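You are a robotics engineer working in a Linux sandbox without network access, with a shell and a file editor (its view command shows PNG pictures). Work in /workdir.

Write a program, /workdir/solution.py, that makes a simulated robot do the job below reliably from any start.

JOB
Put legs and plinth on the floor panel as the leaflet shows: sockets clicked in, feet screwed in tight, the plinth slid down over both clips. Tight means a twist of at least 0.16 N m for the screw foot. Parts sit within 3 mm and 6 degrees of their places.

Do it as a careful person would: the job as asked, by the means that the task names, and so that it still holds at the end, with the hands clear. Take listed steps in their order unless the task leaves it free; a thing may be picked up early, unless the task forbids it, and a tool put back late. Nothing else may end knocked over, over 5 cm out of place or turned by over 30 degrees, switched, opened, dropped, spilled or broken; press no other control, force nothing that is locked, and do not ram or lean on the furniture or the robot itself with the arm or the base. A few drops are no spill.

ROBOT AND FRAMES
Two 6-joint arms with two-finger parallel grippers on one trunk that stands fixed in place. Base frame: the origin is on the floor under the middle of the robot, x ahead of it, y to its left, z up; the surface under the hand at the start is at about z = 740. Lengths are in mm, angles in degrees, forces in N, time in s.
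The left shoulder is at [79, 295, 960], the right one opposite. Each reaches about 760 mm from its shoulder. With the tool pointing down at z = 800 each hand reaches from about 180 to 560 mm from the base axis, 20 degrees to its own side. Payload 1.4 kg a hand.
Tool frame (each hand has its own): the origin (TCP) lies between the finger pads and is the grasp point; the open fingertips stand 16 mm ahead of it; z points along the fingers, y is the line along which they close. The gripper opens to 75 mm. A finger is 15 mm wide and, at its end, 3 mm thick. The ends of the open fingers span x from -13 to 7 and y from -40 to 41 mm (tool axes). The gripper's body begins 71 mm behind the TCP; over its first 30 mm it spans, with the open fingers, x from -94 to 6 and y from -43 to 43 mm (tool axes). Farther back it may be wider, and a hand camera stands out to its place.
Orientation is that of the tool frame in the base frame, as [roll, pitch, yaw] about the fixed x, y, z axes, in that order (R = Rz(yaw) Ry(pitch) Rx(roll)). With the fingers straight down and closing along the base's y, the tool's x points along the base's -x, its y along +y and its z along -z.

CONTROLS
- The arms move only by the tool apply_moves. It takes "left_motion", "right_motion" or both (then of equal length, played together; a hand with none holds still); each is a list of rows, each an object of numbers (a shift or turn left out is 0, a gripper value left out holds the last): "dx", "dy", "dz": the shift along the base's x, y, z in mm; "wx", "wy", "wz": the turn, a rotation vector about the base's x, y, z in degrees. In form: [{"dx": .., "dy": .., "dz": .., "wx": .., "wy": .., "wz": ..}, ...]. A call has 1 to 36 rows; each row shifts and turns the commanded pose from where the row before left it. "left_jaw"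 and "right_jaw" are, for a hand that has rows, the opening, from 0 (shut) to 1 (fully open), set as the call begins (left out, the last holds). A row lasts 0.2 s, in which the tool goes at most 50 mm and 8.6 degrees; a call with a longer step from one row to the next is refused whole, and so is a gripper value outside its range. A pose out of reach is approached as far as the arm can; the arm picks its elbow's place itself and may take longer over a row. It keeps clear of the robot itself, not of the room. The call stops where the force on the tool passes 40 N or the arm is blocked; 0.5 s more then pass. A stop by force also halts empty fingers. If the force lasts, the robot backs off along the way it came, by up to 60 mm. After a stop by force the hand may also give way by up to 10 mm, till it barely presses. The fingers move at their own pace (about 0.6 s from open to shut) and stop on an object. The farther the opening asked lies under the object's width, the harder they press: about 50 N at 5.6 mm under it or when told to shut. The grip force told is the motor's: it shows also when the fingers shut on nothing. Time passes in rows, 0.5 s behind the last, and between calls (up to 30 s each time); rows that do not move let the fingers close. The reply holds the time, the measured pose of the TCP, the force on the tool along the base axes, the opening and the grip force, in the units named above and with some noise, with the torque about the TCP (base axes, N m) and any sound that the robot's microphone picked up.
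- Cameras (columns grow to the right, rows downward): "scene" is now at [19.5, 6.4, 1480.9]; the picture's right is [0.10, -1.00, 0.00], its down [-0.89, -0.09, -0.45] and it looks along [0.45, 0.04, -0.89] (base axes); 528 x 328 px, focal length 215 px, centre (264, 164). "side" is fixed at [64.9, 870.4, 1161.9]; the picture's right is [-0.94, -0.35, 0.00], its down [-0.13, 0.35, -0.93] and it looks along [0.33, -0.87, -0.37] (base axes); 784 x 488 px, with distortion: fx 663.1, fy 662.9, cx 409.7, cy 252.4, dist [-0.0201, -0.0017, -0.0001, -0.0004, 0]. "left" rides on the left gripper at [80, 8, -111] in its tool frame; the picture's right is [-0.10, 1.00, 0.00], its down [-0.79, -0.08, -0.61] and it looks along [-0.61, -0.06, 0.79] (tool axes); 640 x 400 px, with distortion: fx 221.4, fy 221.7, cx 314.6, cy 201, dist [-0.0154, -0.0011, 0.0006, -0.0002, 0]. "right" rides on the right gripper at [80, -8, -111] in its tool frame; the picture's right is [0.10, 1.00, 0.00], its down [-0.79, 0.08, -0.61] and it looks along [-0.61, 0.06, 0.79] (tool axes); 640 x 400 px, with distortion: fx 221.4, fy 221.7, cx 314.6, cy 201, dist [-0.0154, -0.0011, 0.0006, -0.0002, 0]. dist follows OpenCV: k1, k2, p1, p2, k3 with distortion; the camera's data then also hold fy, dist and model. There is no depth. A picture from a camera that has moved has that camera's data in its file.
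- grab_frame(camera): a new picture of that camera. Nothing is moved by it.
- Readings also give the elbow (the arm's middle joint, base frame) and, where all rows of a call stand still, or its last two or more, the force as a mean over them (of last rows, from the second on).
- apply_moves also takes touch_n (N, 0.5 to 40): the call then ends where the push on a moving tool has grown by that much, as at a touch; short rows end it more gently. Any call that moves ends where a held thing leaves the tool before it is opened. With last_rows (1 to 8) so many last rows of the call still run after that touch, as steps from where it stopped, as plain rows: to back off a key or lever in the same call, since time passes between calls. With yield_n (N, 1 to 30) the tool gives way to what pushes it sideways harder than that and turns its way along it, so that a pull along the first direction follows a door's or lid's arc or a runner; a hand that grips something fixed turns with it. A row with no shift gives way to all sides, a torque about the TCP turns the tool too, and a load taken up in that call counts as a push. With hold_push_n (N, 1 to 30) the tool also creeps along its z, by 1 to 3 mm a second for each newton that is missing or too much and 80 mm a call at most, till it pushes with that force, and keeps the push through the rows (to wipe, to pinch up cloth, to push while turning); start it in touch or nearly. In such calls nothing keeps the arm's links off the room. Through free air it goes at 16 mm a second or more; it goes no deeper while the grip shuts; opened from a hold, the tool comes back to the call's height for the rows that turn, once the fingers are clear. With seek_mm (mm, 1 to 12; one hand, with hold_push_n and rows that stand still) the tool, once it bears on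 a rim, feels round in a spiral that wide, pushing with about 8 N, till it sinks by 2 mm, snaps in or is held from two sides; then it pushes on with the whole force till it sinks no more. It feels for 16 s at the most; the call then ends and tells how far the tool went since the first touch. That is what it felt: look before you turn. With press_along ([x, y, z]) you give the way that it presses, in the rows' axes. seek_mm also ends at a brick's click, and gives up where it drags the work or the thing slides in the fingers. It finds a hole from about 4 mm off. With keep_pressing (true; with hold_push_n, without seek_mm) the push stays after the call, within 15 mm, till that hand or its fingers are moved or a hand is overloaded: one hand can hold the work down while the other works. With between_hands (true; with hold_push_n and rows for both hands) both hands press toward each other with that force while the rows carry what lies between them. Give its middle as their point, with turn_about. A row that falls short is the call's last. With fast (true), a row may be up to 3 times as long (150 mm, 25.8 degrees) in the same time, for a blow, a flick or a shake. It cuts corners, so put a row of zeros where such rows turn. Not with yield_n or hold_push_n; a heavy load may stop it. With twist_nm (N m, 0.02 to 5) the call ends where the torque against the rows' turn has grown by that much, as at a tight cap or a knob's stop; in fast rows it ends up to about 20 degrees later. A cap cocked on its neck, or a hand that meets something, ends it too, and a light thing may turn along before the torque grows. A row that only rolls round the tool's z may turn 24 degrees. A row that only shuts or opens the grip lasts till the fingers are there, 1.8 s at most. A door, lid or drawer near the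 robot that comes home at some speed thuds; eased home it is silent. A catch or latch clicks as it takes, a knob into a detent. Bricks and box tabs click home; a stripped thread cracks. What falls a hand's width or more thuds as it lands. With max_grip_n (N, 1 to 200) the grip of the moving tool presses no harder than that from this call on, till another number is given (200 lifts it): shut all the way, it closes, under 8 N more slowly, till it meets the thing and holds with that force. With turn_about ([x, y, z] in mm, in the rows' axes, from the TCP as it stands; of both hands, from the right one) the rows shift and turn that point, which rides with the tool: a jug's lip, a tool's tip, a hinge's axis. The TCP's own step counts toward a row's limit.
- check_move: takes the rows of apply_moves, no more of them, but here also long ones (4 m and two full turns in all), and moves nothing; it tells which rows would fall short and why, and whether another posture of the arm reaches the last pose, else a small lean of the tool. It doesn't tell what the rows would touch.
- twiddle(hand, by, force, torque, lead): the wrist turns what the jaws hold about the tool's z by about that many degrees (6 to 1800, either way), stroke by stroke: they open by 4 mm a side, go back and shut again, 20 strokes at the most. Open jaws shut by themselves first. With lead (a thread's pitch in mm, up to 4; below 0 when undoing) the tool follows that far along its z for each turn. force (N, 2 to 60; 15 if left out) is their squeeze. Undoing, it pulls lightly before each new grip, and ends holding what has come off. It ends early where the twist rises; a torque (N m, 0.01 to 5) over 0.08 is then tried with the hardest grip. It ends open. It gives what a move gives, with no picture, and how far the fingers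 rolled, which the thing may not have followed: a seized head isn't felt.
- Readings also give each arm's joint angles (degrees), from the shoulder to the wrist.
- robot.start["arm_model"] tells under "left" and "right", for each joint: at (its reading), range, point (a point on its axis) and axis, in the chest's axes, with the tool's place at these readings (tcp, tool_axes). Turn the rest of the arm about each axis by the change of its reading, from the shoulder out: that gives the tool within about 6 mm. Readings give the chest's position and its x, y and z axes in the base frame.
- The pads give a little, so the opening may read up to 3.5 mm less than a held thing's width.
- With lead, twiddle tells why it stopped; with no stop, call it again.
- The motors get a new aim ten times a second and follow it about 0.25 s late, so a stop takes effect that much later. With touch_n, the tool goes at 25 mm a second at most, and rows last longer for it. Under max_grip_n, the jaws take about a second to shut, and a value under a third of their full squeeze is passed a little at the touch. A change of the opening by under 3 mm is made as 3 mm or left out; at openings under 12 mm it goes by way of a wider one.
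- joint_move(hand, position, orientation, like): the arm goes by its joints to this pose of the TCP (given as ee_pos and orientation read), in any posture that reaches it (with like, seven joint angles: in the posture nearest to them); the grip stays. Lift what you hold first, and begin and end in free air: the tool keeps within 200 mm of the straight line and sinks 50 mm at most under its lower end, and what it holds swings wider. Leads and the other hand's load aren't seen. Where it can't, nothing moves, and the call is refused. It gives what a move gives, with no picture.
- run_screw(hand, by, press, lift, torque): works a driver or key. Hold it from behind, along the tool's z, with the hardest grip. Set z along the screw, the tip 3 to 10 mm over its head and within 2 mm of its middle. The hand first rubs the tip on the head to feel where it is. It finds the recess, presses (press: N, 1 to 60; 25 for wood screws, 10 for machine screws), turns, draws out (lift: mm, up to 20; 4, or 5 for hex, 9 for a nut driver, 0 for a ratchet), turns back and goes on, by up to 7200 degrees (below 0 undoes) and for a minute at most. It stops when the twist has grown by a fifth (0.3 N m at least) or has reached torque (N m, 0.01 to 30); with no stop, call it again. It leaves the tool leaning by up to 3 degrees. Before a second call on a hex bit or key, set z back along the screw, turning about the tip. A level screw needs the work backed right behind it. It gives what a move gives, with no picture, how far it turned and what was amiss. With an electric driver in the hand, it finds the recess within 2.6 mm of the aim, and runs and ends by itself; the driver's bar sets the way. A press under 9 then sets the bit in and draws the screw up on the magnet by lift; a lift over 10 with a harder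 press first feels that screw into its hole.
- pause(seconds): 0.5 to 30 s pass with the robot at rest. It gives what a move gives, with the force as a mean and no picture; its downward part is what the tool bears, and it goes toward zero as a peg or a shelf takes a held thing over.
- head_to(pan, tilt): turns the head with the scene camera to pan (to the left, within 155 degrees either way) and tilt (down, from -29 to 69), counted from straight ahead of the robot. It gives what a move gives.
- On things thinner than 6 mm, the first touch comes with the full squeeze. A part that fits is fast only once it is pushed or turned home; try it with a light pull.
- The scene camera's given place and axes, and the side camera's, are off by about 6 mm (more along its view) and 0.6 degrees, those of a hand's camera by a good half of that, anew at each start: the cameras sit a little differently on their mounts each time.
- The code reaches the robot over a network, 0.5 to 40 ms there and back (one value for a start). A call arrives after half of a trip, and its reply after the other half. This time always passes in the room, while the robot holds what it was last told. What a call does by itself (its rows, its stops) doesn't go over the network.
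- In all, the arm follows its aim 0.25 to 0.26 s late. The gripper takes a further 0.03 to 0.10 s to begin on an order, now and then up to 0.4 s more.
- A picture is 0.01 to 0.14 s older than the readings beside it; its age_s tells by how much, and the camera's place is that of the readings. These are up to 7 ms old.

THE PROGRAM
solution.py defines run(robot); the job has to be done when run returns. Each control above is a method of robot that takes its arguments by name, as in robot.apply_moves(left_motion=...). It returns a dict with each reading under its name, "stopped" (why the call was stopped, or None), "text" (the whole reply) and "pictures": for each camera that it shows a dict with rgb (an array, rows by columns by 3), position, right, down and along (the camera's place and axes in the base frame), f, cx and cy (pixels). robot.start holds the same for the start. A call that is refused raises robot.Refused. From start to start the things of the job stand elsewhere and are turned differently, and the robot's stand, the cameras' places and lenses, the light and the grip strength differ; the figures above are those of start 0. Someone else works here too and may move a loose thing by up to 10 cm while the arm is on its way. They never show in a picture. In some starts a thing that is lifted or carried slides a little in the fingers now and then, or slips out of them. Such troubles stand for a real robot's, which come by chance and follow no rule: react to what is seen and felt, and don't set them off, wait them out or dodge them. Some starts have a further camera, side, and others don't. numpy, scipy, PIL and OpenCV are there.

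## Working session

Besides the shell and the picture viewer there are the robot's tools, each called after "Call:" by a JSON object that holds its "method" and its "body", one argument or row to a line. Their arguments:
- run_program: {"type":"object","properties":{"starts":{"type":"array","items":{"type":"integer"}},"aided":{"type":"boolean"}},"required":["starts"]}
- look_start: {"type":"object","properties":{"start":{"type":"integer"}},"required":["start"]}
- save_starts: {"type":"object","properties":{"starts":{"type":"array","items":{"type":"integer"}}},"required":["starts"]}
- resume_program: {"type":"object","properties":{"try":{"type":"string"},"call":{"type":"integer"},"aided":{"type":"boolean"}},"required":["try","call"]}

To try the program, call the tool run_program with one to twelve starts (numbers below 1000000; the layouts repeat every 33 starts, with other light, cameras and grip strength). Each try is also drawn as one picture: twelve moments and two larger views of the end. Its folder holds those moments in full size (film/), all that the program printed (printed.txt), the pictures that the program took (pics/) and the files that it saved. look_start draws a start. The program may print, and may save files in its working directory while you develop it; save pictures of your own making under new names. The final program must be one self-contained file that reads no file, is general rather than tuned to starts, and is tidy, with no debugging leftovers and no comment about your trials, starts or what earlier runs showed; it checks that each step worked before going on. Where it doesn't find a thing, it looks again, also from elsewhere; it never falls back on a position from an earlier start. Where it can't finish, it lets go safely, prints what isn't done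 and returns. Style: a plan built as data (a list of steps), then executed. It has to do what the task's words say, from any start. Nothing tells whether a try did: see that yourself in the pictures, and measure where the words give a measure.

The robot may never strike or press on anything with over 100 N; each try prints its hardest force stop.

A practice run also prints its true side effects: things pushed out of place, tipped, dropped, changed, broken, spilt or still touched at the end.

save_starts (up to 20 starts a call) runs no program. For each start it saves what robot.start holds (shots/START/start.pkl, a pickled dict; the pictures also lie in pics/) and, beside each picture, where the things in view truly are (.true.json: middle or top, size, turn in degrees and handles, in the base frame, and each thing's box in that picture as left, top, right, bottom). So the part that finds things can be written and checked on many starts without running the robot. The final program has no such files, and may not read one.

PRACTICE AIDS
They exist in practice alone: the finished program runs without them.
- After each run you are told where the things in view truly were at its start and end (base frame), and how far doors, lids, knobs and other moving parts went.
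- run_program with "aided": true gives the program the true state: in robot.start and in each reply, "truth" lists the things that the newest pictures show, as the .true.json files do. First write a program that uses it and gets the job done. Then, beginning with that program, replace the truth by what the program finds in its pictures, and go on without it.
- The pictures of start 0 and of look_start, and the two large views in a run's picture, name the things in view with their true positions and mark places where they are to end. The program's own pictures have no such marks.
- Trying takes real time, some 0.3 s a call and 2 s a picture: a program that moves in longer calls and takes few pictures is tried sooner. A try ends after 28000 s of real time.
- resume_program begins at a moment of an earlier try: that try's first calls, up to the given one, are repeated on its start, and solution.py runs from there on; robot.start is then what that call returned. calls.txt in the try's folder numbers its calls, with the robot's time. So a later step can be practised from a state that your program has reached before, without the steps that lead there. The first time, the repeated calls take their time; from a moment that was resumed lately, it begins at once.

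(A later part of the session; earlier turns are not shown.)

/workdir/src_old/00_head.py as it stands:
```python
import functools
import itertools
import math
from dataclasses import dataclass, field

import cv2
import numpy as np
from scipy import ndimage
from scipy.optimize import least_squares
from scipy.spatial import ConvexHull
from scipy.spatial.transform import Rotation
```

Call:
{"method": "run_program", "body": {
  "starts": [13,14,15,16,17,19,20,23,24,28,29,30],
  "aided": true
}}

```text
start 13: the program ran to its end; ended at 117 s after 62 calls; force stops 0; side effects: none; picture: runs/026_start13/film.png
truly, at the start (base frame, mm): floor panel middle [424.0, 51.0, 749.0], turned -6.0 degrees; leg tube middle [386.0, 471.0, 794.0], turned -1.0 degrees; plinth clip middle [500.0, -175.0, 756.0], turned 90.0 degrees; leg tube middle [374.0, 272.0, 795.0], turned -90.0 degrees; plinth clip middle [577.0, -252.0, 752.0], turned -121.0 degrees; leg tube middle [446.0, 272.0, 795.0], turned -90.0 degrees; leg tube middle [647.0, 295.0, 756.0], turned 97.0 degrees; short plinth middle [410.0, -353.0, 799.0], turned 0.0 degrees; leg socket middle [291.0, 457.0, 767.0], turned -30.0 degrees; leg socket middle [475.0, 445.0, 768.0], turned -90.0 degrees; leg socket middle [569.0, 388.0, 763.0], turned -105.0 degrees; leg socket middle [475.0, 358.0, 768.0], turned -90.0 degrees; screw foot middle [318.0, -173.0, 771.0], turned -90.0 degrees; screw foot middle [328.0, -288.0, 770.0], turned 30.0 degrees; screw foot middle [405.0, -173.0, 771.0], turned -90.0 degrees; screw foot middle [429.0, -294.0, 770.0], turned 2.0 degrees
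truly, at the end (base frame, mm): floor panel middle [424.0, 51.0, 749.0], turned -6.0 degrees; leg tube middle [386.0, 471.0, 794.0], turned -1.0 degrees; plinth clip middle [500.0, -175.0, 756.0], turned 90.0 degrees; leg tube middle [374.0, 272.0, 795.0], turned -90.0 degrees; plinth clip middle [577.0, -252.0, 752.0], turned -121.0 degrees; leg tube middle [446.0, 272.0, 795.0], turned -90.0 degrees; leg tube middle [647.0, 295.0, 756.0], turned 97.0 degrees; short plinth middle [410.0, -353.0, 799.0], turned 0.0 degrees; leg socket middle [291.0, 457.0, 767.0], turned -30.0 degrees; leg socket middle [475.0, 445.0, 768.0], turned -90.0 degrees; leg socket middle [569.0, 388.0, 763.0], turned -105.0 degrees; leg socket middle [475.0, 358.0, 768.0], turned -90.0 degrees; screw foot middle [318.0, -173.0, 771.0], turned -90.0 degrees; screw foot middle [328.0, -288.0, 770.0], turned 30.0 degrees; screw foot middle [405.0, -173.0, 771.0], turned -90.0 degrees; screw foot middle [429.0, -294.0, 770.0], turned 2.0 degrees

start 14: the program ran to its end; ended at 117 s after 61 calls; force stops 0; side effects: none; picture: runs/026_start14/film.png
truly, at the start (base frame, mm): floor panel middle [360.0, 50.0, 749.0], turned -90.0 degrees; leg tube middle [223.0, 240.0, 794.0], turned 85.0 degrees; plinth clip middle [556.0, -179.0, 747.0], turned -76.0 degrees; leg tube middle [301.0, 182.0, 774.0], turned -179.0 degrees; plinth clip middle [491.0, -271.0, 756.0], turned 119.0 degrees; leg tube middle [593.0, 292.0, 757.0], turned -100.0 degrees; leg tube middle [545.0, 247.0, 785.0], turned 72.0 degrees; short plinth middle [358.0, -378.0, 799.0], turned 0.0 degrees; leg socket middle [213.0, 487.0, 763.0], turned 91.0 degrees; leg socket middle [445.0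, 468.0, 767.0], turned 81.0 degrees; leg socket middle [295.0, 358.0, 768.0], turned -90.0 degrees; leg socket middle [401.0, 349.0, 768.0], turned -124.0 degrees; screw foot middle [268.0, -173.0, 771.0], turned -90.0 degrees; screw foot middle [268.0, -260.0, 771.0], turned -90.0 degrees; screw foot middle [341.0, -147.0, 770.0], turned -8.0 degrees; screw foot middle [391.0, -243.0, 770.0], turned -175.0 degrees
truly, at the end (base frame, mm): floor panel middle [360.0, 50.0, 749.0], turned -90.0 degrees; leg tube middle [223.0, 240.0, 794.0], turned 85.0 degrees; plinth clip middle [556.0, -179.0, 747.0], turned -76.0 degrees; leg tube middle [301.0, 182.0, 774.0], turned -179.0 degrees; plinth clip middle [491.0, -271.0, 756.0], turned 119.0 degrees; leg tube middle [593.0, 292.0, 757.0], turned -100.0 degrees; leg tube middle [545.0, 247.0, 785.0], turned 72.0 degrees; short plinth middle [358.0, -378.0, 799.0], turned 0.0 degrees; leg socket middle [213.0, 487.0, 763.0], turned 91.0 degrees; leg socket middle [445.0, 468.0, 767.0], turned 81.0 degrees; leg socket middle [295.0, 358.0, 768.0], turned -90.0 degrees; leg socket middle [401.0, 349.0, 768.0], turned -124.0 degrees; screw foot middle [268.0, -173.0, 771.0], turned -90.0 degrees; screw foot middle [268.0, -260.0, 771.0], turned -90.0 degrees; screw foot middle [341.0, -147.0, 770.0], turned -8.0 degrees; screw foot middle [391.0, -243.0, 770.0], turned -175.0 degrees

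start 15: the program ran to its end; ended at 120 s after 61 calls; force stops 0; side effects: none; picture: runs/026_start15/film.png
truly, at the start (base frame, mm): floor panel middle [450.0, -9.0, 749.0], turned -92.0 degrees; leg tube middle [255.0, 514.0, 757.0], turned 3.0 degrees; plinth clip middle [492.0, -237.0, 756.0], turned 90.0 degrees; leg tube middle [376.0, 223.0, 795.0], turned -87.0 degrees; plinth clip middle [541.0, -315.0, 756.0], turned 158.0 degrees; leg tube middle [551.0, 301.0, 794.0], turned 69.0 degrees; leg tube middle [583.0, 202.0, 785.0], turned -19.0 degrees; short plinth middle [482.0, -440.0, 799.0], turned 157.0 degrees; leg socket middle [372.0, 398.0, 768.0], turned -83.0 degrees; leg socket middle [545.0, 402.0, 763.0], turned -116.0 degrees; leg socket middle [351.0, 274.0, 767.0], turned -79.0 degrees; leg socket middle [472.0, 314.0, 768.0], turned -87.0 degrees; screw foot middle [310.0, -235.0, 771.0], turned -90.0 degrees; screw foot middle [310.0, -322.0, 771.0], turned -90.0 degrees; screw foot middle [397.0, -235.0, 771.0], turned -90.0 degrees; screw foot middle [397.0, -322.0, 771.0], turned -90.0 degrees
truly, at the end (base frame, mm): floor panel middle [450.0, -9.0, 749.0], turned -92.0 degrees; leg tube middle [255.0, 514.0, 757.0], turned 3.0 degrees; plinth clip middle [492.0, -237.0, 756.0], turned 90.0 degrees; leg tube middle [376.0, 223.0, 795.0], turned -87.0 degrees; plinth clip middle [541.0, -315.0, 756.0], turned 158.0 degrees; leg tube middle [551.0, 301.0, 794.0], turned 69.0 degrees; leg tube middle [583.0, 202.0, 785.0], turned -19.0 degrees; short plinth middle [482.0, -440.0, 799.0], turned 157.0 degrees; leg socket middle [372.0, 398.0, 768.0], turned -83.0 degrees; leg socket middle [545.0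, 402.0, 763.0], turned -116.0 degrees; leg socket middle [351.0, 274.0, 767.0], turned -79.0 degrees; leg socket middle [472.0, 314.0, 768.0], turned -87.0 degrees; screw foot middle [310.0, -235.0, 771.0], turned -90.0 degrees; screw foot middle [310.0, -322.0, 771.0], turned -90.0 degrees; screw foot middle [397.0, -235.0, 771.0], turned -90.0 degrees; screw foot middle [397.0, -322.0, 771.0], turned -90.0 degrees

start 16: the program ran to its end; ended at 122 s after 61 calls; force stops 0; side effects: none; picture: runs/026_start16/film.png
truly, at the start (base frame, mm): floor panel middle [395.0, 0.0, 749.0], turned -86.0 degrees; leg tube middle [438.0, 413.0, 794.0], turned -164.0 degrees; plinth clip middle [500.0, -225.0, 756.0], turned 90.0 degrees; leg tube middle [384.0, 238.0, 795.0], turned -94.0 degrees; plinth clip middle [499.0, -297.0, 756.0], turned -22.0 degrees; leg tube middle [456.0, 233.0, 795.0], turned -94.0 degrees; leg tube middle [544.0, 196.0, 794.0], turned -98.0 degrees; short plinth middle [369.0, -496.0, 752.0], turned 1.0 degrees; leg socket middle [514.0, 448.0, 763.0], turned 133.0 degrees; leg socket middle [603.0, 324.0, 758.0], turned -53.0 degrees; leg socket middle [361.0, 326.0, 768.0], turned -94.0 degrees; leg socket middle [499.0, 289.0, 767.0], turned 90.0 degrees; screw foot middle [318.0, -223.0, 771.0], turned -90.0 degrees; screw foot middle [318.0, -310.0, 771.0], turned -90.0 degrees; screw foot middle [405.0, -223.0, 771.0], turned -90.0 degrees; screw foot middle [405.0, -310.0, 771.0], turned -90.0 degrees
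truly, at the end (base frame, mm): floor panel middle [395.0, 0.0, 749.0], turned -86.0 degrees; leg tube middle [438.0, 413.0, 794.0], turned -164.0 degrees; plinth clip middle [500.0, -225.0, 756.0], turned 90.0 degrees; leg tube middle [384.0, 238.0, 795.0], turned -94.0 degrees; plinth clip middle [499.0, -297.0, 756.0], turned -22.0 degrees; leg tube middle [456.0, 233.0, 795.0], turned -94.0 degrees; leg tube middle [544.0, 196.0, 794.0], turned -98.0 degrees; short plinth middle [369.0, -496.0, 752.0], turned 1.0 degrees; leg socket middle [514.0, 448.0, 763.0], turned 133.0 degrees; leg socket middle [603.0, 324.0, 758.0], turned -53.0 degrees; leg socket middle [361.0, 326.0, 768.0], turned -94.0 degrees; leg socket middle [499.0, 289.0, 767.0], turned 90.0 degrees; screw foot middle [318.0, -223.0, 771.0], turned -90.0 degrees; screw foot middle [318.0, -310.0, 771.0], turned -90.0 degrees; screw foot middle [405.0, -223.0, 771.0], turned -90.0 degrees; screw foot middle [405.0, -310.0, 771.0], turned -90.0 degrees

start 17: the program ran to its end; ended at 118 s after 61 calls; force stops 0; side effects: none; picture: runs/026_start17/film.png
truly, at the start (base frame, mm): floor panel middle [460.0, 50.0, 749.0], turned -90.0 degrees; leg tube middle [329.0, 185.0, 774.0], turned -3.0 degrees; plinth clip middle [711.0, -190.0, 747.0], turned -36.0 degrees; leg tube middle [424.0, 272.0, 795.0], turned -90.0 degrees; plinth clip middle [550.0, -289.0, 756.0], turned 110.0 degrees; leg tube middle [496.0, 272.0, 795.0], turned -90.0 degrees; leg tube middle [678.0, 216.0, 757.0], turned -93.0 degrees; short plinth middle [460.0, -353.0, 799.0], turned 0.0 degrees; leg socket middle [421.0, 497.0, 763.0], turned 0.0 degrees; leg socket middle [616.0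, 465.0, 763.0], turned 42.0 degrees; leg socket middle [395.0, 358.0, 768.0], turned -90.0 degrees; leg socket middle [474.0, 371.0, 767.0], turned 158.0 degrees; screw foot middle [368.0, -173.0, 771.0], turned -90.0 degrees; screw foot middle [523.0, -179.0, 770.0], turned -1.0 degrees; screw foot middle [455.0, -173.0, 771.0], turned -90.0 degrees; screw foot middle [455.0, -260.0, 771.0], turned -90.0 degrees
truly, at the end (base frame, mm): floor panel middle [460.0, 50.0, 749.0], turned -90.0 degrees; leg tube middle [329.0, 185.0, 774.0], turned -3.0 degrees; plinth clip middle [711.0, -190.0, 747.0], turned -36.0 degrees; leg tube middle [424.0, 272.0, 795.0], turned -90.0 degrees; plinth clip middle [550.0, -289.0, 756.0], turned 110.0 degrees; leg tube middle [496.0, 272.0, 795.0], turned -90.0 degrees; leg tube middle [678.0, 216.0, 757.0], turned -93.0 degrees; short plinth middle [460.0, -353.0, 799.0], turned 0.0 degrees; leg socket middle [421.0, 497.0, 763.0], turned 0.0 degrees; leg socket middle [616.0, 465.0, 763.0], turned 42.0 degrees; leg socket middle [395.0, 358.0, 768.0], turned -90.0 degrees; leg socket middle [474.0, 371.0, 767.0], turned 158.0 degrees; screw foot middle [368.0, -173.0, 771.0], turned -90.0 degrees; screw foot middle [523.0, -179.0, 770.0], turned -1.0 degrees; screw foot middle [455.0, -173.0, 771.0], turned -90.0 degrees; screw foot middle [455.0, -260.0, 771.0], turned -90.0 degrees

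start 19: the program ran to its end; ended at 119 s after 63 calls; force stops 0; side effects: none; picture: runs/026_start19/film.png
truly, at the start (base frame, mm): floor panel middle [523.0, -10.0, 749.0], turned -91.0 degrees; leg tube middle [320.0, 194.0, 794.0], turned 99.0 degrees; plinth clip middle [599.0, -202.0, 756.0], turned -103.0 degrees; leg tube middle [364.0, 270.0, 794.0], turned 20.0 degrees; plinth clip middle [577.0, -308.0, 756.0], turned -157.0 degrees; leg tube middle [490.0, 146.0, 773.0], turned 16.0 degrees; leg tube middle [594.0, 213.0, 794.0], turned 26.0 degrees; short plinth middle [460.0, -403.0, 799.0], turned 0.0 degrees; leg socket middle [410.0, 447.0, 764.0], turned -75.0 degrees; leg socket middle [587.0, 411.0, 767.0], turned 179.0 degrees; leg socket middle [444.0, 335.0, 767.0], turned -1.0 degrees; leg socket middle [579.0, 318.0, 767.0], turned -104.0 degrees; screw foot middle [368.0, -223.0, 771.0], turned -90.0 degrees; screw foot middle [380.0, -341.0, 770.0], turned -154.0 degrees; screw foot middle [455.0, -223.0, 771.0], turned -90.0 degrees; screw foot middle [455.0, -310.0, 771.0], turned -90.0 degrees
truly, at the end (base frame, mm): floor panel middle [523.0, -10.0, 749.0], turned -91.0 degrees; leg tube middle [320.0, 194.0, 794.0], turned 99.0 degrees; plinth clip middle [599.0, -202.0, 756.0], turned -103.0 degrees; leg tube middle [364.0, 270.0, 794.0], turned 20.0 degrees; plinth clip middle [577.0, -308.0, 756.0], turned -157.0 degrees; leg tube middle [490.0, 146.0, 773.0], turned 16.0 degrees; leg tube middle [594.0, 213.0, 794.0], turned 26.0 degrees; short plinth middle [460.0, -403.0, 799.0], turned 0.0 degrees; leg socket middle [410.0, 447.0, 764.0], turned -75.0 degrees; leg socket middle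 [587.0, 411.0, 767.0], turned 179.0 degrees; leg socket middle [444.0, 335.0, 767.0], turned -1.0 degrees; leg socket middle [579.0, 318.0, 767.0], turned -104.0 degrees; screw foot middle [368.0, -223.0, 771.0], turned -90.0 degrees; screw foot middle [380.0, -341.0, 770.0], turned -154.0 degrees; screw foot middle [455.0, -223.0, 771.0], turned -90.0 degrees; screw foot middle [455.0, -310.0, 771.0], turned -90.0 degrees

start 20: the program ran to its end; ended at 118 s after 62 calls; force stops 0; side effects: none; picture: runs/026_start20/film.png
truly, at the start (base frame, mm): floor panel middle [436.0, 47.0, 749.0], turned -88.0 degrees; leg tube middle [314.0, 481.0, 794.0], turned 151.0 degrees; plinth clip middle [708.0, -212.0, 747.0], turned 51.0 degrees; leg tube middle [424.0, 272.0, 795.0], turned -90.0 degrees; plinth clip middle [551.0, -240.0, 756.0], turned -72.0 degrees; leg tube middle [496.0, 272.0, 795.0], turned -90.0 degrees; leg tube middle [707.0, 292.0, 756.0], turned -88.0 degrees; short plinth middle [545.0, -464.0, 753.0], turned 179.0 degrees; leg socket middle [395.0, 445.0, 768.0], turned -90.0 degrees; leg socket middle [604.0, 473.0, 763.0], turned 52.0 degrees; leg socket middle [395.0, 358.0, 768.0], turned -90.0 degrees; leg socket middle [525.0, 358.0, 768.0], turned -90.0 degrees; screw foot middle [368.0, -173.0, 771.0], turned -90.0 degrees; screw foot middle [368.0, -260.0, 771.0], turned -90.0 degrees; screw foot middle [455.0, -173.0, 771.0], turned -90.0 degrees; screw foot middle [455.0, -260.0, 771.0], turned -90.0 degrees
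truly, at the end (base frame, mm): floor panel middle [436.0, 47.0, 749.0], turned -88.0 degrees; leg tube middle [314.0, 481.0, 794.0], turned 151.0 degrees; plinth clip middle [708.0, -212.0, 747.0], turned 51.0 degrees; leg tube middle [424.0, 272.0, 795.0], turned -90.0 degrees; plinth clip middle [551.0, -240.0, 756.0], turned -72.0 degrees; leg tube middle [496.0, 272.0, 795.0], turned -90.0 degrees; leg tube middle [707.0, 292.0, 756.0], turned -88.0 degrees; short plinth middle [545.0, -464.0, 753.0], turned 179.0 degrees; leg socket middle [395.0, 445.0, 768.0], turned -90.0 degrees; leg socket middle [604.0, 473.0, 763.0], turned 52.0 degrees; leg socket middle [395.0, 358.0, 768.0], turned -90.0 degrees; leg socket middle [525.0, 358.0, 768.0], turned -90.0 degrees; screw foot middle [368.0, -173.0, 771.0], turned -90.0 degrees; screw foot middle [368.0, -260.0, 771.0], turned -90.0 degrees; screw foot middle [455.0, -173.0, 771.0], turned -90.0 degrees; screw foot middle [455.0, -260.0, 771.0], turned -90.0 degrees

start 23: the program ran to its end; ended at 111 s after 61 calls; force stops 0; side effects: none; picture: runs/026_start23/film.png
truly, at the start (base frame, mm): floor panel middle [427.0, 48.0, 749.0], turned -7.0 degrees; leg tube middle [321.0, 431.0, 794.0], turned 78.0 degrees; plinth clip middle [671.0, -181.0, 747.0], turned -106.0 degrees; leg tube middle [390.0, 282.0, 794.0], turned -74.0 degrees; plinth clip middle [537.0, -215.0, 756.0], turned 158.0 degrees; leg tube middle [522.0, 325.0, 794.0], turned -121.0 degrees; leg tube middle [605.0, 279.0, 794.0], turned -21.0 degrees; short plinth middle [458.0, -381.0, 799.0], turned 156.0 degrees; leg socket middle [424.0, 489.0, 765.0], turned 88.0 degrees; leg socket middle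 [583.0, 456.0, 767.0], turned 176.0 degrees; leg socket middle [395.0, 358.0, 768.0], turned -90.0 degrees; leg socket middle [616.0, 355.0, 763.0], turned 124.0 degrees; screw foot middle [368.0, -173.0, 771.0], turned -90.0 degrees; screw foot middle [368.0, -260.0, 771.0], turned -90.0 degrees; screw foot middle [455.0, -173.0, 771.0], turned -90.0 degrees; screw foot middle [455.0, -260.0, 771.0], turned -90.0 degrees
truly, at the end (base frame, mm): floor panel middle [427.0, 48.0, 749.0], turned -7.0 degrees; leg tube middle [321.0, 431.0, 794.0], turned 78.0 degrees; plinth clip middle [671.0, -181.0, 747.0], turned -106.0 degrees; leg tube middle [390.0, 282.0, 794.0], turned -74.0 degrees; plinth clip middle [537.0, -215.0, 756.0], turned 158.0 degrees; leg tube middle [522.0, 325.0, 794.0], turned -121.0 degrees; leg tube middle [605.0, 279.0, 794.0], turned -21.0 degrees; short plinth middle [458.0, -381.0, 799.0], turned 156.0 degrees; leg socket middle [424.0, 489.0, 765.0], turned 88.0 degrees; leg socket middle [583.0, 456.0, 767.0], turned 176.0 degrees; leg socket middle [395.0, 358.0, 768.0], turned -90.0 degrees; leg socket middle [616.0, 355.0, 763.0], turned 124.0 degrees; screw foot middle [368.0, -173.0, 771.0], turned -90.0 degrees; screw foot middle [368.0, -260.0, 771.0], turned -90.0 degrees; screw foot middle [455.0, -173.0, 771.0], turned -90.0 degrees; screw foot middle [455.0, -260.0, 771.0], turned -90.0 degrees

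start 24: the program ran to its end; ended at 124 s after 61 calls; force stops 0; side effects: none; picture: runs/026_start24/film.png
truly, at the start (base frame, mm): floor panel middle [360.0, 50.0, 749.0], turned -90.0 degrees; leg tube middle [221.0, 318.0, 794.0], turned 124.0 degrees; plinth clip middle [619.0, -171.0, 747.0], turned 179.0 degrees; leg tube middle [324.0, 272.0, 795.0], turned -90.0 degrees; plinth clip middle [475.0, -267.0, 756.0], turned 24.0 degrees; leg tube middle [426.0, 238.0, 794.0], turned 146.0 degrees; leg tube middle [579.0, 284.0, 757.0], turned 92.0 degrees; short plinth middle [360.0, -353.0, 799.0], turned 0.0 degrees; leg socket middle [258.0, 490.0, 765.0], turned -99.0 degrees; leg socket middle [425.0, 445.0, 768.0], turned -90.0 degrees; leg socket middle [273.0, 395.0, 767.0], turned -85.0 degrees; leg socket middle [494.0, 351.0, 763.0], turned 78.0 degrees; screw foot middle [264.0, -143.0, 770.0], turned 3.0 degrees; screw foot middle [437.0, -164.0, 770.0], turned 5.0 degrees; screw foot middle [355.0, -173.0, 771.0], turned -90.0 degrees; screw foot middle [355.0, -260.0, 771.0], turned -90.0 degrees
truly, at the end (base frame, mm): floor panel middle [360.0, 50.0, 749.0], turned -90.0 degrees; leg tube middle [221.0, 318.0, 794.0], turned 124.0 degrees; plinth clip middle [619.0, -171.0, 747.0], turned 179.0 degrees; leg tube middle [324.0, 272.0, 795.0], turned -90.0 degrees; plinth clip middle [475.0, -267.0, 756.0], turned 24.0 degrees; leg tube middle [426.0, 238.0, 794.0], turned 146.0 degrees; leg tube middle [579.0, 284.0, 757.0], turned 92.0 degrees; short plinth middle [360.0, -353.0, 799.0], turned 0.0 degrees; leg socket middle [258.0, 490.0, 765.0], turned -99.0 degrees; leg socket middle [425.0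, 445.0, 768.0], turned -90.0 degrees; leg socket middle [273.0, 395.0, 767.0], turned -85.0 degrees; leg socket middle [494.0, 351.0, 763.0], turned 78.0 degrees; screw foot middle [264.0, -143.0, 770.0], turned 3.0 degrees; screw foot middle [437.0, -164.0, 770.0], turned 5.0 degrees; screw foot middle [355.0, -173.0, 771.0], turned -90.0 degrees; screw foot middle [355.0, -260.0, 771.0], turned -90.0 degrees

start 28: the program ran to its end; ended at 121 s after 61 calls; force stops 0; side effects: none; picture: runs/026_start28/film.png
truly, at the start (base frame, mm): floor panel middle [410.0, 0.0, 749.0], turned -90.0 degrees; leg tube middle [264.0, 325.0, 794.0], turned -128.0 degrees; plinth clip middle [598.0, -242.0, 747.0], turned 18.0 degrees; leg tube middle [333.0, 193.0, 794.0], turned 143.0 degrees; plinth clip middle [481.0, -296.0, 756.0], turned 159.0 degrees; leg tube middle [453.0, 199.0, 794.0], turned -93.0 degrees; leg tube middle [572.0, 201.0, 785.0], turned -179.0 degrees; short plinth middle [365.0, -405.0, 799.0], turned 165.0 degrees; leg socket middle [309.0, 446.0, 763.0], turned 78.0 degrees; leg socket middle [532.0, 409.0, 763.0], turned -111.0 degrees; leg socket middle [337.0, 316.0, 768.0], turned -87.0 degrees; leg socket middle [529.0, 317.0, 767.0], turned 88.0 degrees; screw foot middle [344.0, -202.0, 770.0], turned -32.0 degrees; screw foot middle [318.0, -310.0, 771.0], turned -90.0 degrees; screw foot middle [439.0, -209.0, 770.0], turned 174.0 degrees; screw foot middle [405.0, -310.0, 771.0], turned -90.0 degrees
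truly, at the end (base frame, mm): floor panel middle [410.0, 0.0, 749.0], turned -90.0 degrees; leg tube middle [264.0, 325.0, 794.0], turned -128.0 degrees; plinth clip middle [598.0, -242.0, 747.0], turned 18.0 degrees; leg tube middle [333.0, 193.0, 794.0], turned 143.0 degrees; plinth clip middle [481.0, -296.0, 756.0], turned 159.0 degrees; leg tube middle [453.0, 199.0, 794.0], turned -93.0 degrees; leg tube middle [572.0, 201.0, 785.0], turned -179.0 degrees; short plinth middle [365.0, -405.0, 799.0], turned 165.0 degrees; leg socket middle [309.0, 446.0, 763.0], turned 78.0 degrees; leg socket middle [532.0, 409.0, 763.0], turned -111.0 degrees; leg socket middle [337.0, 316.0, 768.0], turned -87.0 degrees; leg socket middle [529.0, 317.0, 767.0], turned 88.0 degrees; screw foot middle [344.0, -202.0, 770.0], turned -32.0 degrees; screw foot middle [318.0, -310.0, 771.0], turned -90.0 degrees; screw foot middle [439.0, -209.0, 770.0], turned 174.0 degrees; screw foot middle [405.0, -310.0, 771.0], turned -90.0 degrees

start 29: the program ran to its end; ended at 120 s after 61 calls; force stops 0; side effects: none; picture: runs/026_start29/film.png
truly, at the start (base frame, mm): floor panel middle [400.0, 43.0, 749.0], turned -93.0 degrees; leg tube middle [214.0, 284.0, 794.0], turned 60.0 degrees; plinth clip middle [450.0, -175.0, 756.0], turned 90.0 degrees; leg tube middle [384.0, 355.0, 794.0], turned -36.0 degrees; plinth clip middle [521.0, -245.0, 753.0], turned -58.0 degrees; leg tube middle [402.0, 184.0, 774.0], turned -2.0 degrees; leg tube middle [443.0, 327.0, 794.0], turned -124.0 degrees; short plinth middle [360.0, -353.0, 799.0], turned 0.0 degrees; leg socket middle [229.0, 409.0, 767.0], turned -8.0 degrees; leg socket middle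 [425.0, 445.0, 768.0], turned -90.0 degrees; leg socket middle [316.0, 352.0, 768.0], turned 8.0 degrees; leg socket middle [522.0, 377.0, 758.0], turned -3.0 degrees; screw foot middle [268.0, -173.0, 771.0], turned -90.0 degrees; screw foot middle [293.0, -275.0, 770.0], turned 9.0 degrees; screw foot middle [355.0, -173.0, 771.0], turned -90.0 degrees; screw foot middle [388.0, -274.0, 770.0], turned 59.0 degrees
truly, at the end (base frame, mm): floor panel middle [400.0, 43.0, 749.0], turned -93.0 degrees; leg tube middle [214.0, 284.0, 794.0], turned 60.0 degrees; plinth clip middle [450.0, -175.0, 756.0], turned 90.0 degrees; leg tube middle [384.0, 355.0, 794.0], turned -36.0 degrees; plinth clip middle [521.0, -245.0, 753.0], turned -58.0 degrees; leg tube middle [402.0, 184.0, 774.0], turned -2.0 degrees; leg tube middle [443.0, 327.0, 794.0], turned -124.0 degrees; short plinth middle [360.0, -353.0, 799.0], turned 0.0 degrees; leg socket middle [229.0, 409.0, 767.0], turned -8.0 degrees; leg socket middle [425.0, 445.0, 768.0], turned -90.0 degrees; leg socket middle [316.0, 352.0, 768.0], turned 8.0 degrees; leg socket middle [522.0, 377.0, 758.0], turned -3.0 degrees; screw foot middle [268.0, -173.0, 771.0], turned -90.0 degrees; screw foot middle [293.0, -275.0, 770.0], turned 9.0 degrees; screw foot middle [355.0, -173.0, 771.0], turned -90.0 degrees; screw foot middle [388.0, -274.0, 770.0], turned 59.0 degrees

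start 30: the program ran to its end; ended at 118 s after 61 calls; force stops 0; side effects: none; picture: runs/026_start30/film.png
truly, at the start (base frame, mm): floor panel middle [460.0, 50.0, 749.0], turned -90.0 degrees; leg tube middle [352.0, 272.0, 795.0], turned -90.0 degrees; plinth clip middle [626.0, -153.0, 753.0], turned 118.0 degrees; leg tube middle [449.0, 180.0, 774.0], turned 2.0 degrees; plinth clip middle [529.0, -238.0, 756.0], turned 23.0 degrees; leg tube middle [496.0, 272.0, 795.0], turned -90.0 degrees; leg tube middle [705.0, 287.0, 756.0], turned -84.0 degrees; short plinth middle [459.0, -380.0, 799.0], turned 149.0 degrees; leg socket middle [357.0, 421.0, 767.0], turned 81.0 degrees; leg socket middle [581.0, 474.0, 767.0], turned 55.0 degrees; leg socket middle [395.0, 358.0, 768.0], turned -90.0 degrees; leg socket middle [598.0, 384.0, 767.0], turned 179.0 degrees; screw foot middle [366.0, -162.0, 771.0], turned -92.0 degrees; screw foot middle [363.0, -249.0, 771.0], turned -92.0 degrees; screw foot middle [453.0, -164.0, 771.0], turned -92.0 degrees; screw foot middle [450.0, -251.0, 771.0], turned -92.0 degrees
truly, at the end (base frame, mm): floor panel middle [460.0, 50.0, 749.0], turned -90.0 degrees; leg tube middle [352.0, 272.0, 795.0], turned -90.0 degrees; plinth clip middle [626.0, -153.0, 753.0], turned 118.0 degrees; leg tube middle [449.0, 180.0, 774.0], turned 2.0 degrees; plinth clip middle [529.0, -238.0, 756.0], turned 23.0 degrees; leg tube middle [496.0, 272.0, 795.0], turned -90.0 degrees; leg tube middle [705.0, 287.0, 756.0], turned -84.0 degrees; short plinth middle [459.0, -380.0, 799.0], turned 149.0 degrees; leg socket middle [357.0, 421.0, 767.0], turned 81.0 degrees; leg socket middle [581.0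, 474.0, 767.0], turned 55.0 degrees; leg socket middle [395.0, 358.0, 768.0], turned -90.0 degrees; leg socket middle [598.0, 384.0, 767.0], turned 179.0 degrees; screw foot middle [366.0, -162.0, 771.0], turned -92.0 degrees; screw foot middle [363.0, -249.0, 771.0], turned -92.0 degrees; screw foot middle [453.0, -164.0, 771.0], turned -92.0 degrees; screw foot middle [450.0, -251.0, 771.0], turned -92.0 degrees
```

```bash
cd /workdir && ls && wc -l src/*.py && cat src/00_head.py src/10_geometry.py src/20_parts.py
```

```text
C.pkl
D.pkl
__pycache__
base.py
cal.pkl
cal.py
cal2.py
cal3.py
cal4.py
cam.py
dbg.py
dev.py
dims.py
e1.py
e10.py
e11.py
e12.py
e13.py
e2.py
e3.py
e4.py
e5.py
e6.py
e7.py
e8.py
e9.py
exlib.py
exp.py
harness.py
kin0.py
lg.sh
lg2.sh
lint.py
mk.sh
mos.py
o_cal.py
pics
recal.py
runs
shots
solution.py
src
src_old
start0
t1.py
t10.py
t11.py
t12.py
t13.py
t14.py
t15.py
t16.py
t17.py
t18.py
t19.py
t2.py
t20.py
t3.py
t4.py
t5.py
t6.py
t7.py
t8.py
t9.py
tr.py
v
   13 src/00_head.py
  156 src/10_geometry.py
  104 src/20_parts.py
  135 src/25_kinematics.py
  144 src/30_vision.py
  115 src/40_arm.py
  127 src/45_room.py
  114 src/50_calibration.py
  155 src/55_finding.py
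  160 src/60_grasps.py
  262 src/65_bench.py
  186 src/70_holding.py
  175 src/75_fitting.py
  101 src/78_screwing.py
   88 src/80_plan.py
 2035 total
import contextlib
import functools
import itertools
import math
from collections.abc import Callable
from dataclasses import dataclass

import cv2
import numpy as np
from scipy import ndimage
from scipy.optimize import least_squares
from scipy.spatial import ConvexHull
from scipy.spatial.transform import Rotation
# ---------------------------------------------------------------- geometry

UP = np.array([0.0, 0.0, 1.0])


def turn(vector):
    """Rotation matrix of a rotation vector in degrees."""
    return cv2.Rodrigues(np.radians(np.array(vector, float)))[0]


def turn_of(matrix):
    """Rotation vector, in degrees, of a rotation matrix or a pose."""
    return np.degrees(Rotation.from_matrix(matrix[:3, :3]).as_rotvec())


def pose(place=(0, 0, 0), rotation=(0, 0, 0)):
    """4x4 pose from a place and a rotation matrix or vector."""
    result = np.eye(4)
    result[:3, :3] = turn(rotation) if np.ndim(rotation) == 1 else rotation
    result[:3, 3] = place
    return result


def yawed(degrees):
    return pose(rotation=(0, 0, degrees))


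def inverse(p):
    return np.linalg.inv(p)


def carry(p, points):
    """Points of the frame p (or of each of many frames), in the frame that p is given in."""
    origin = p[:3, 3] if p.ndim == 2 else p[..., None, :3, 3]
    return np.asarray(points, float) @ np.swapaxes(p[..., :3, :3], -1, -2) + origin


def nudged(p, step):
    """p shifted by step[:3] and turned about its origin by step[3:], in world axes (also for many steps)."""
    step = np.asarray(step, float)
    result = np.broadcast_to(p, (*step.shape[:-1], 4, 4)).copy()
    result[..., :3, :3] = Rotation.from_rotvec(step[..., 3:], True).as_matrix() @ p[..., :3, :3]
    result[..., :3, 3] += step[..., :3]
    return result


def shifted(p, shift):
    result = p.copy()
    result[..., :3, 3] += shift
    return result


def raised(p, height):
    return shifted(p, UP * height)


def step_to(a, b):
    """The step with which nudged() takes a to b."""
    return np.r_[b[:3, 3] - a[:3, 3], turn_of(b[:3, :3] @ a[:3, :3].T)]


def unit(vectors):
    return vectors / (np.linalg.norm(vectors, axis=-1, keepdims=True) + 1e-12)


def heading(vector):
    return math.degrees(math.atan2(vector[1], vector[0]))


def tilt_of(p):
    return math.degrees(math.acos(np.clip(p[2, 2], -1, 1)))


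def wrapped(angle, period=360):
    return (angle + period / 2) % period - period / 2


def levelled(p):
    """p with its z axis set upright by the shortest turn."""
    axis = unit(np.cross(p[:3, 2], UP))
    return pose(p[:3, 3], turn(axis * tilt_of(p)) @ p[:3, :3])


def ring(radius, z, sides=40, phase=0.0):
    angles = np.radians(phase) + np.arange(sides) * 2 * np.pi / sides
    return np.c_[radius * np.cos(angles), radius * np.sin(angles), np.full(sides, z)]


def prism(radius, low, high, sides=40, phase=0.0):
    return np.r_[ring(radius, low, sides, phase), ring(radius, high, sides, phase)]


def box(xs, ys, zs):
    return np.array(list(itertools.product(xs, ys, zs)), float)


class Shape:
    """A union of convex solids, with the rims of its holes and points along all its edges."""

    def __init__(self, solids, rims=(), spacing=2.5):
        self.solids, self.planes, lines = solids, [], []
        for vertices in solids:
            hull = ConvexHull(vertices)
            self.planes.append(np.unique(hull.equations.round(6), axis=0))
            for face, others in enumerate(hull.neighbors):
                for corner, other in enumerate(others):
                    first, second = hull.equations[[face, other], :3]
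                    if face < other and first @ second < 0.9999:
                        ends = vertices[np.delete(hull.simplices[face], corner)]
                        lines.append((*ends, first, second, first @ second > 0.95))
        for loop, normal in rims:
            lines += [(a, b, normal, normal, False) for a, b in zip(loop, np.roll(loop, 1, 0))]
        rows = []
        for a, b, first, second, smooth in lines:
            length = np.linalg.norm(b - a)
            count = math.ceil(length / spacing)
            rows += [np.r_[a + (b - a) * (k + 0.5) / count, (b - a) / length, first, second,
                           smooth, length / count] for k in range(count)]
        rows = np.array(rows)
        self.points, self.tangents, self.first, self.second = np.split(rows[:, :12], 4, axis=1)
        self.smooth, self.lengths = rows[:, 12] > 0, rows[:, 13]
        self.corners = np.concatenate(solids)
        self.radius = np.linalg.norm(self.corners, axis=1).max()

    def hides(self, points, eye, margin):
        """Which points the shape, grown by margin, hides from the eye (all in its own frame)."""
        hidden = np.zeros(len(points), bool)
        for planes in self.planes:
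            near = points @ planes[:, :3].T + planes[:, 3] - margin
            slope = near - (planes[:, :3] @ eye + planes[:, 3] - margin) + 1e-9
            crossing = near / slope
            enter = np.where(slope > 0, crossing, 0).max(1)
            leave = np.where(slope < 0, crossing, 1).min(1)
            hidden |= np.maximum(enter, 0) < np.minimum(leave, 1)
        return hidden

    def distance(self, points):
        """Roughly how far the points (in its own frame) lie outside of the shape."""
        return np.min([(points @ p[:, :3].T + p[:, 3]).max(-1) for p in self.planes], axis=0)

    def edges_from(self, eye):
        """Indices of the edge points that can be seen from the eye."""
        sight = eye - self.points
        first, second = (sight * self.first).sum(1) > 0, (sight * self.second).sum(1) > 0
        chosen = np.flatnonzero(np.where(self.smooth, first ^ second, first | second))
        return chosen[~self.hides(self.points[chosen], eye, -0.15)]


def surface_points(vertices, spacing):
    """Points on the faces of a convex solid, about that far apart."""
    hull, points = ConvexHull(vertices), []
    for a, b, c in vertices[hull.simplices]:
        count = math.ceil(2 * max(np.linalg.norm([b - a, c - a, c - b], axis=1)) / spacing)
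        points += [a + (i * (b - a) + j * (c - a)) / count for i in range(count + 1) for j in range(count + 1 - i)]
    points = np.r_[vertices[hull.vertices], points]
    return points[np.unique((points / spacing).round(), axis=0, return_index=True)[1]]
# ---------------------------------------------------------------- the parts
# Each part's frame has its z axis up as the part is to end, and its origin on the face that seats.

TABLE_Z, TRAY_Z, PANEL_Z = 740.0, 749.5, 758.0
LEG_PLACES = ((-105, 80), (105, 80), (-105, -100), (105, -100))  # the first two: plinth side (+y)
PEG_OFFSETS = (-25, 25)
PEG_LENGTH, PLATE, BOSS_TOP = 10, 4, 25.3
HEX_LENGTH, TUBE_LENGTH = 18.5, 90
CLIP_HEIGHT, TAB_END = 14, 37
FOOT_HEIGHT, DISC = 42, 12
BOARD = 16

HOLES = np.array([(x, y + offset, 0) for x, y in LEG_PLACES for offset in PEG_OFFSETS], float)
PANEL = Shape([box((-149, 149), (-150, 150), (-18, 0))], [(ring(5, 0, 16) + hole, UP) for hole in HOLES], 5)
SOCKET = Shape(
    [box((-26.5, 26.5), (-34.5, 34.5), (0.1, PLATE - 0.1)), prism(20.8, PLATE - 0.1, BOSS_TOP),
     *(prism(4.5, -PEG_LENGTH, 0, 24) + (0, y, 0) for y in PEG_OFFSETS)],
    [(ring(16.7, BOSS_TOP, 6, 30), UP)])
TUBE = Shape([prism(15, 0, HEX_LENGTH, 6, 30), prism(16.5, HEX_LENGTH, TUBE_LENGTH)], [(ring(12.3, TUBE_LENGTH), UP)])
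CLIP = Shape(
    [prism(21, 0, CLIP_HEIGHT), box((-3.5, 3.5), (21, TAB_END - 3), (3, 11)),
     box((-10, 10), (TAB_END - 3, TAB_END), (0, CLIP_HEIGHT))],
    [(ring(16.8, CLIP_HEIGHT), UP), (ring(16.8, 0), -UP)])
FOOT = Shape([prism(27, FOOT_HEIGHT - DISC, FOOT_HEIGHT), prism(11, 0, FOOT_HEIGHT - DISC)])
PLINTH = Shape(
    [box((-149, 149), (0, BOARD), (0, 100)),
     *(box((x + side * 4.7, x + side * 14.7), (-9, 0), (21, 51)) for x in (-105, 105) for side in (-1, 1))], spacing=5)


@dataclass(eq=False)
class Kind:
    """A sort of part."""

    name: str
    shape: Shape
    count: int
    colour: str
    period: float  # it is the same again after this turn about its z axis
    rests: tuple  # (share, least, greatest) tilt of its z axis as it may lie about
    stands: tuple  # turns from upright in which it can be set down
    seat: float  # height of its origin over the panel when it has been put in
    entry: float  # height over the seat at which it first meets what takes it
    weight: float = 0.3

    @property
    def middle(self):
        return (self.shape.corners.min(0) + self.shape.corners.max(0)) / 2

    @property
    def round(self):
        return self.period <= 60


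UPRIGHT = (0, 0, 0)
SOCKETS = Kind("socket", SOCKET, 4, "dark", 180, ((4, 0, 4), (5, 8, 48), (1, 60, 110), (1, 176, 180)),
               ((0, 24, 0), (0, -24, 0)), 0, PEG_LENGTH)
TUBES = Kind("tube", TUBE, 4, "grey", 60, ((1, 0, 3), (4, 88, 92), (2, 10, 170), (1, 177, 180)),
             (UPRIGHT, (90, 0, 0), (0, 90, 0)), 6, 20)
CLIPS = Kind("clip", CLIP, 2, "orange", 360, ((1, 0, 3), (2, 3, 28)), (UPRIGHT,), 26, 70)
FEET = Kind("foot", FOOT, 4, "dark", 20, ((2, 0, 3), (2, 55, 70), (1, 177, 180)),
            (UPRIGHT, (62, 0, 0), (0, 62, 0)), 80, 16)
PLINTHS = Kind("plinth", PLINTH, 1, "blue", 360, ((1, 0, 2), (1, 88, 92)), (UPRIGHT,), 0, 27, weight=3.0)
KINDS = (SOCKETS, TUBES, CLIPS, FEET, PLINTHS)
THREAD_PITCH, THREAD_LENGTH = 3, 12


@dataclass(eq=False)
class Part:
    kind: Kind
    place: np.ndarray


@dataclass(eq=False)
class Slot:
    """A part's place on the panel. fast: the part in it has been clicked or screwed home."""

    name: str
    kind: Kind
    spot: tuple
    part: Part = None
    fast: bool = False
    doubts: int = 0

    @property
    def done(self):
        return self.part is not None and (self.fast or self.kind is not FEET)

    def poses(self, panel):
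        """The ways that a part can sit in it."""
        sunk = THREAD_LENGTH * (self.kind is FEET and self.fast)
        return [panel @ pose((*self.spot, self.kind.seat - sunk), (0, 0, yaw)) for yaw in range(0, 360, self.kind.period)]

    def nearest(self, panel, place):
        return min(self.poses(panel), key=lambda seat: abs(step_to(seat, place)[5]))

    def has_entered(self, panel, place):
        """Whether a part at that place has found its way in, though it may not be home."""
        step = step_to(self.nearest(panel, place), place)
        return np.hypot(*step[:2]) < 5 and step[2] < self.kind.entry - 2.5 and tilt_of(place) < 6

    def holds(self, seat, place, leeway=1.0):
        """Whether a part at that place is home."""
        limits = np.array([3, 3, 3, 4, 4, 180 if self.kind.round else 4])
        return bool((np.abs(step_to(seat, place)) < leeway * limits).all())
```

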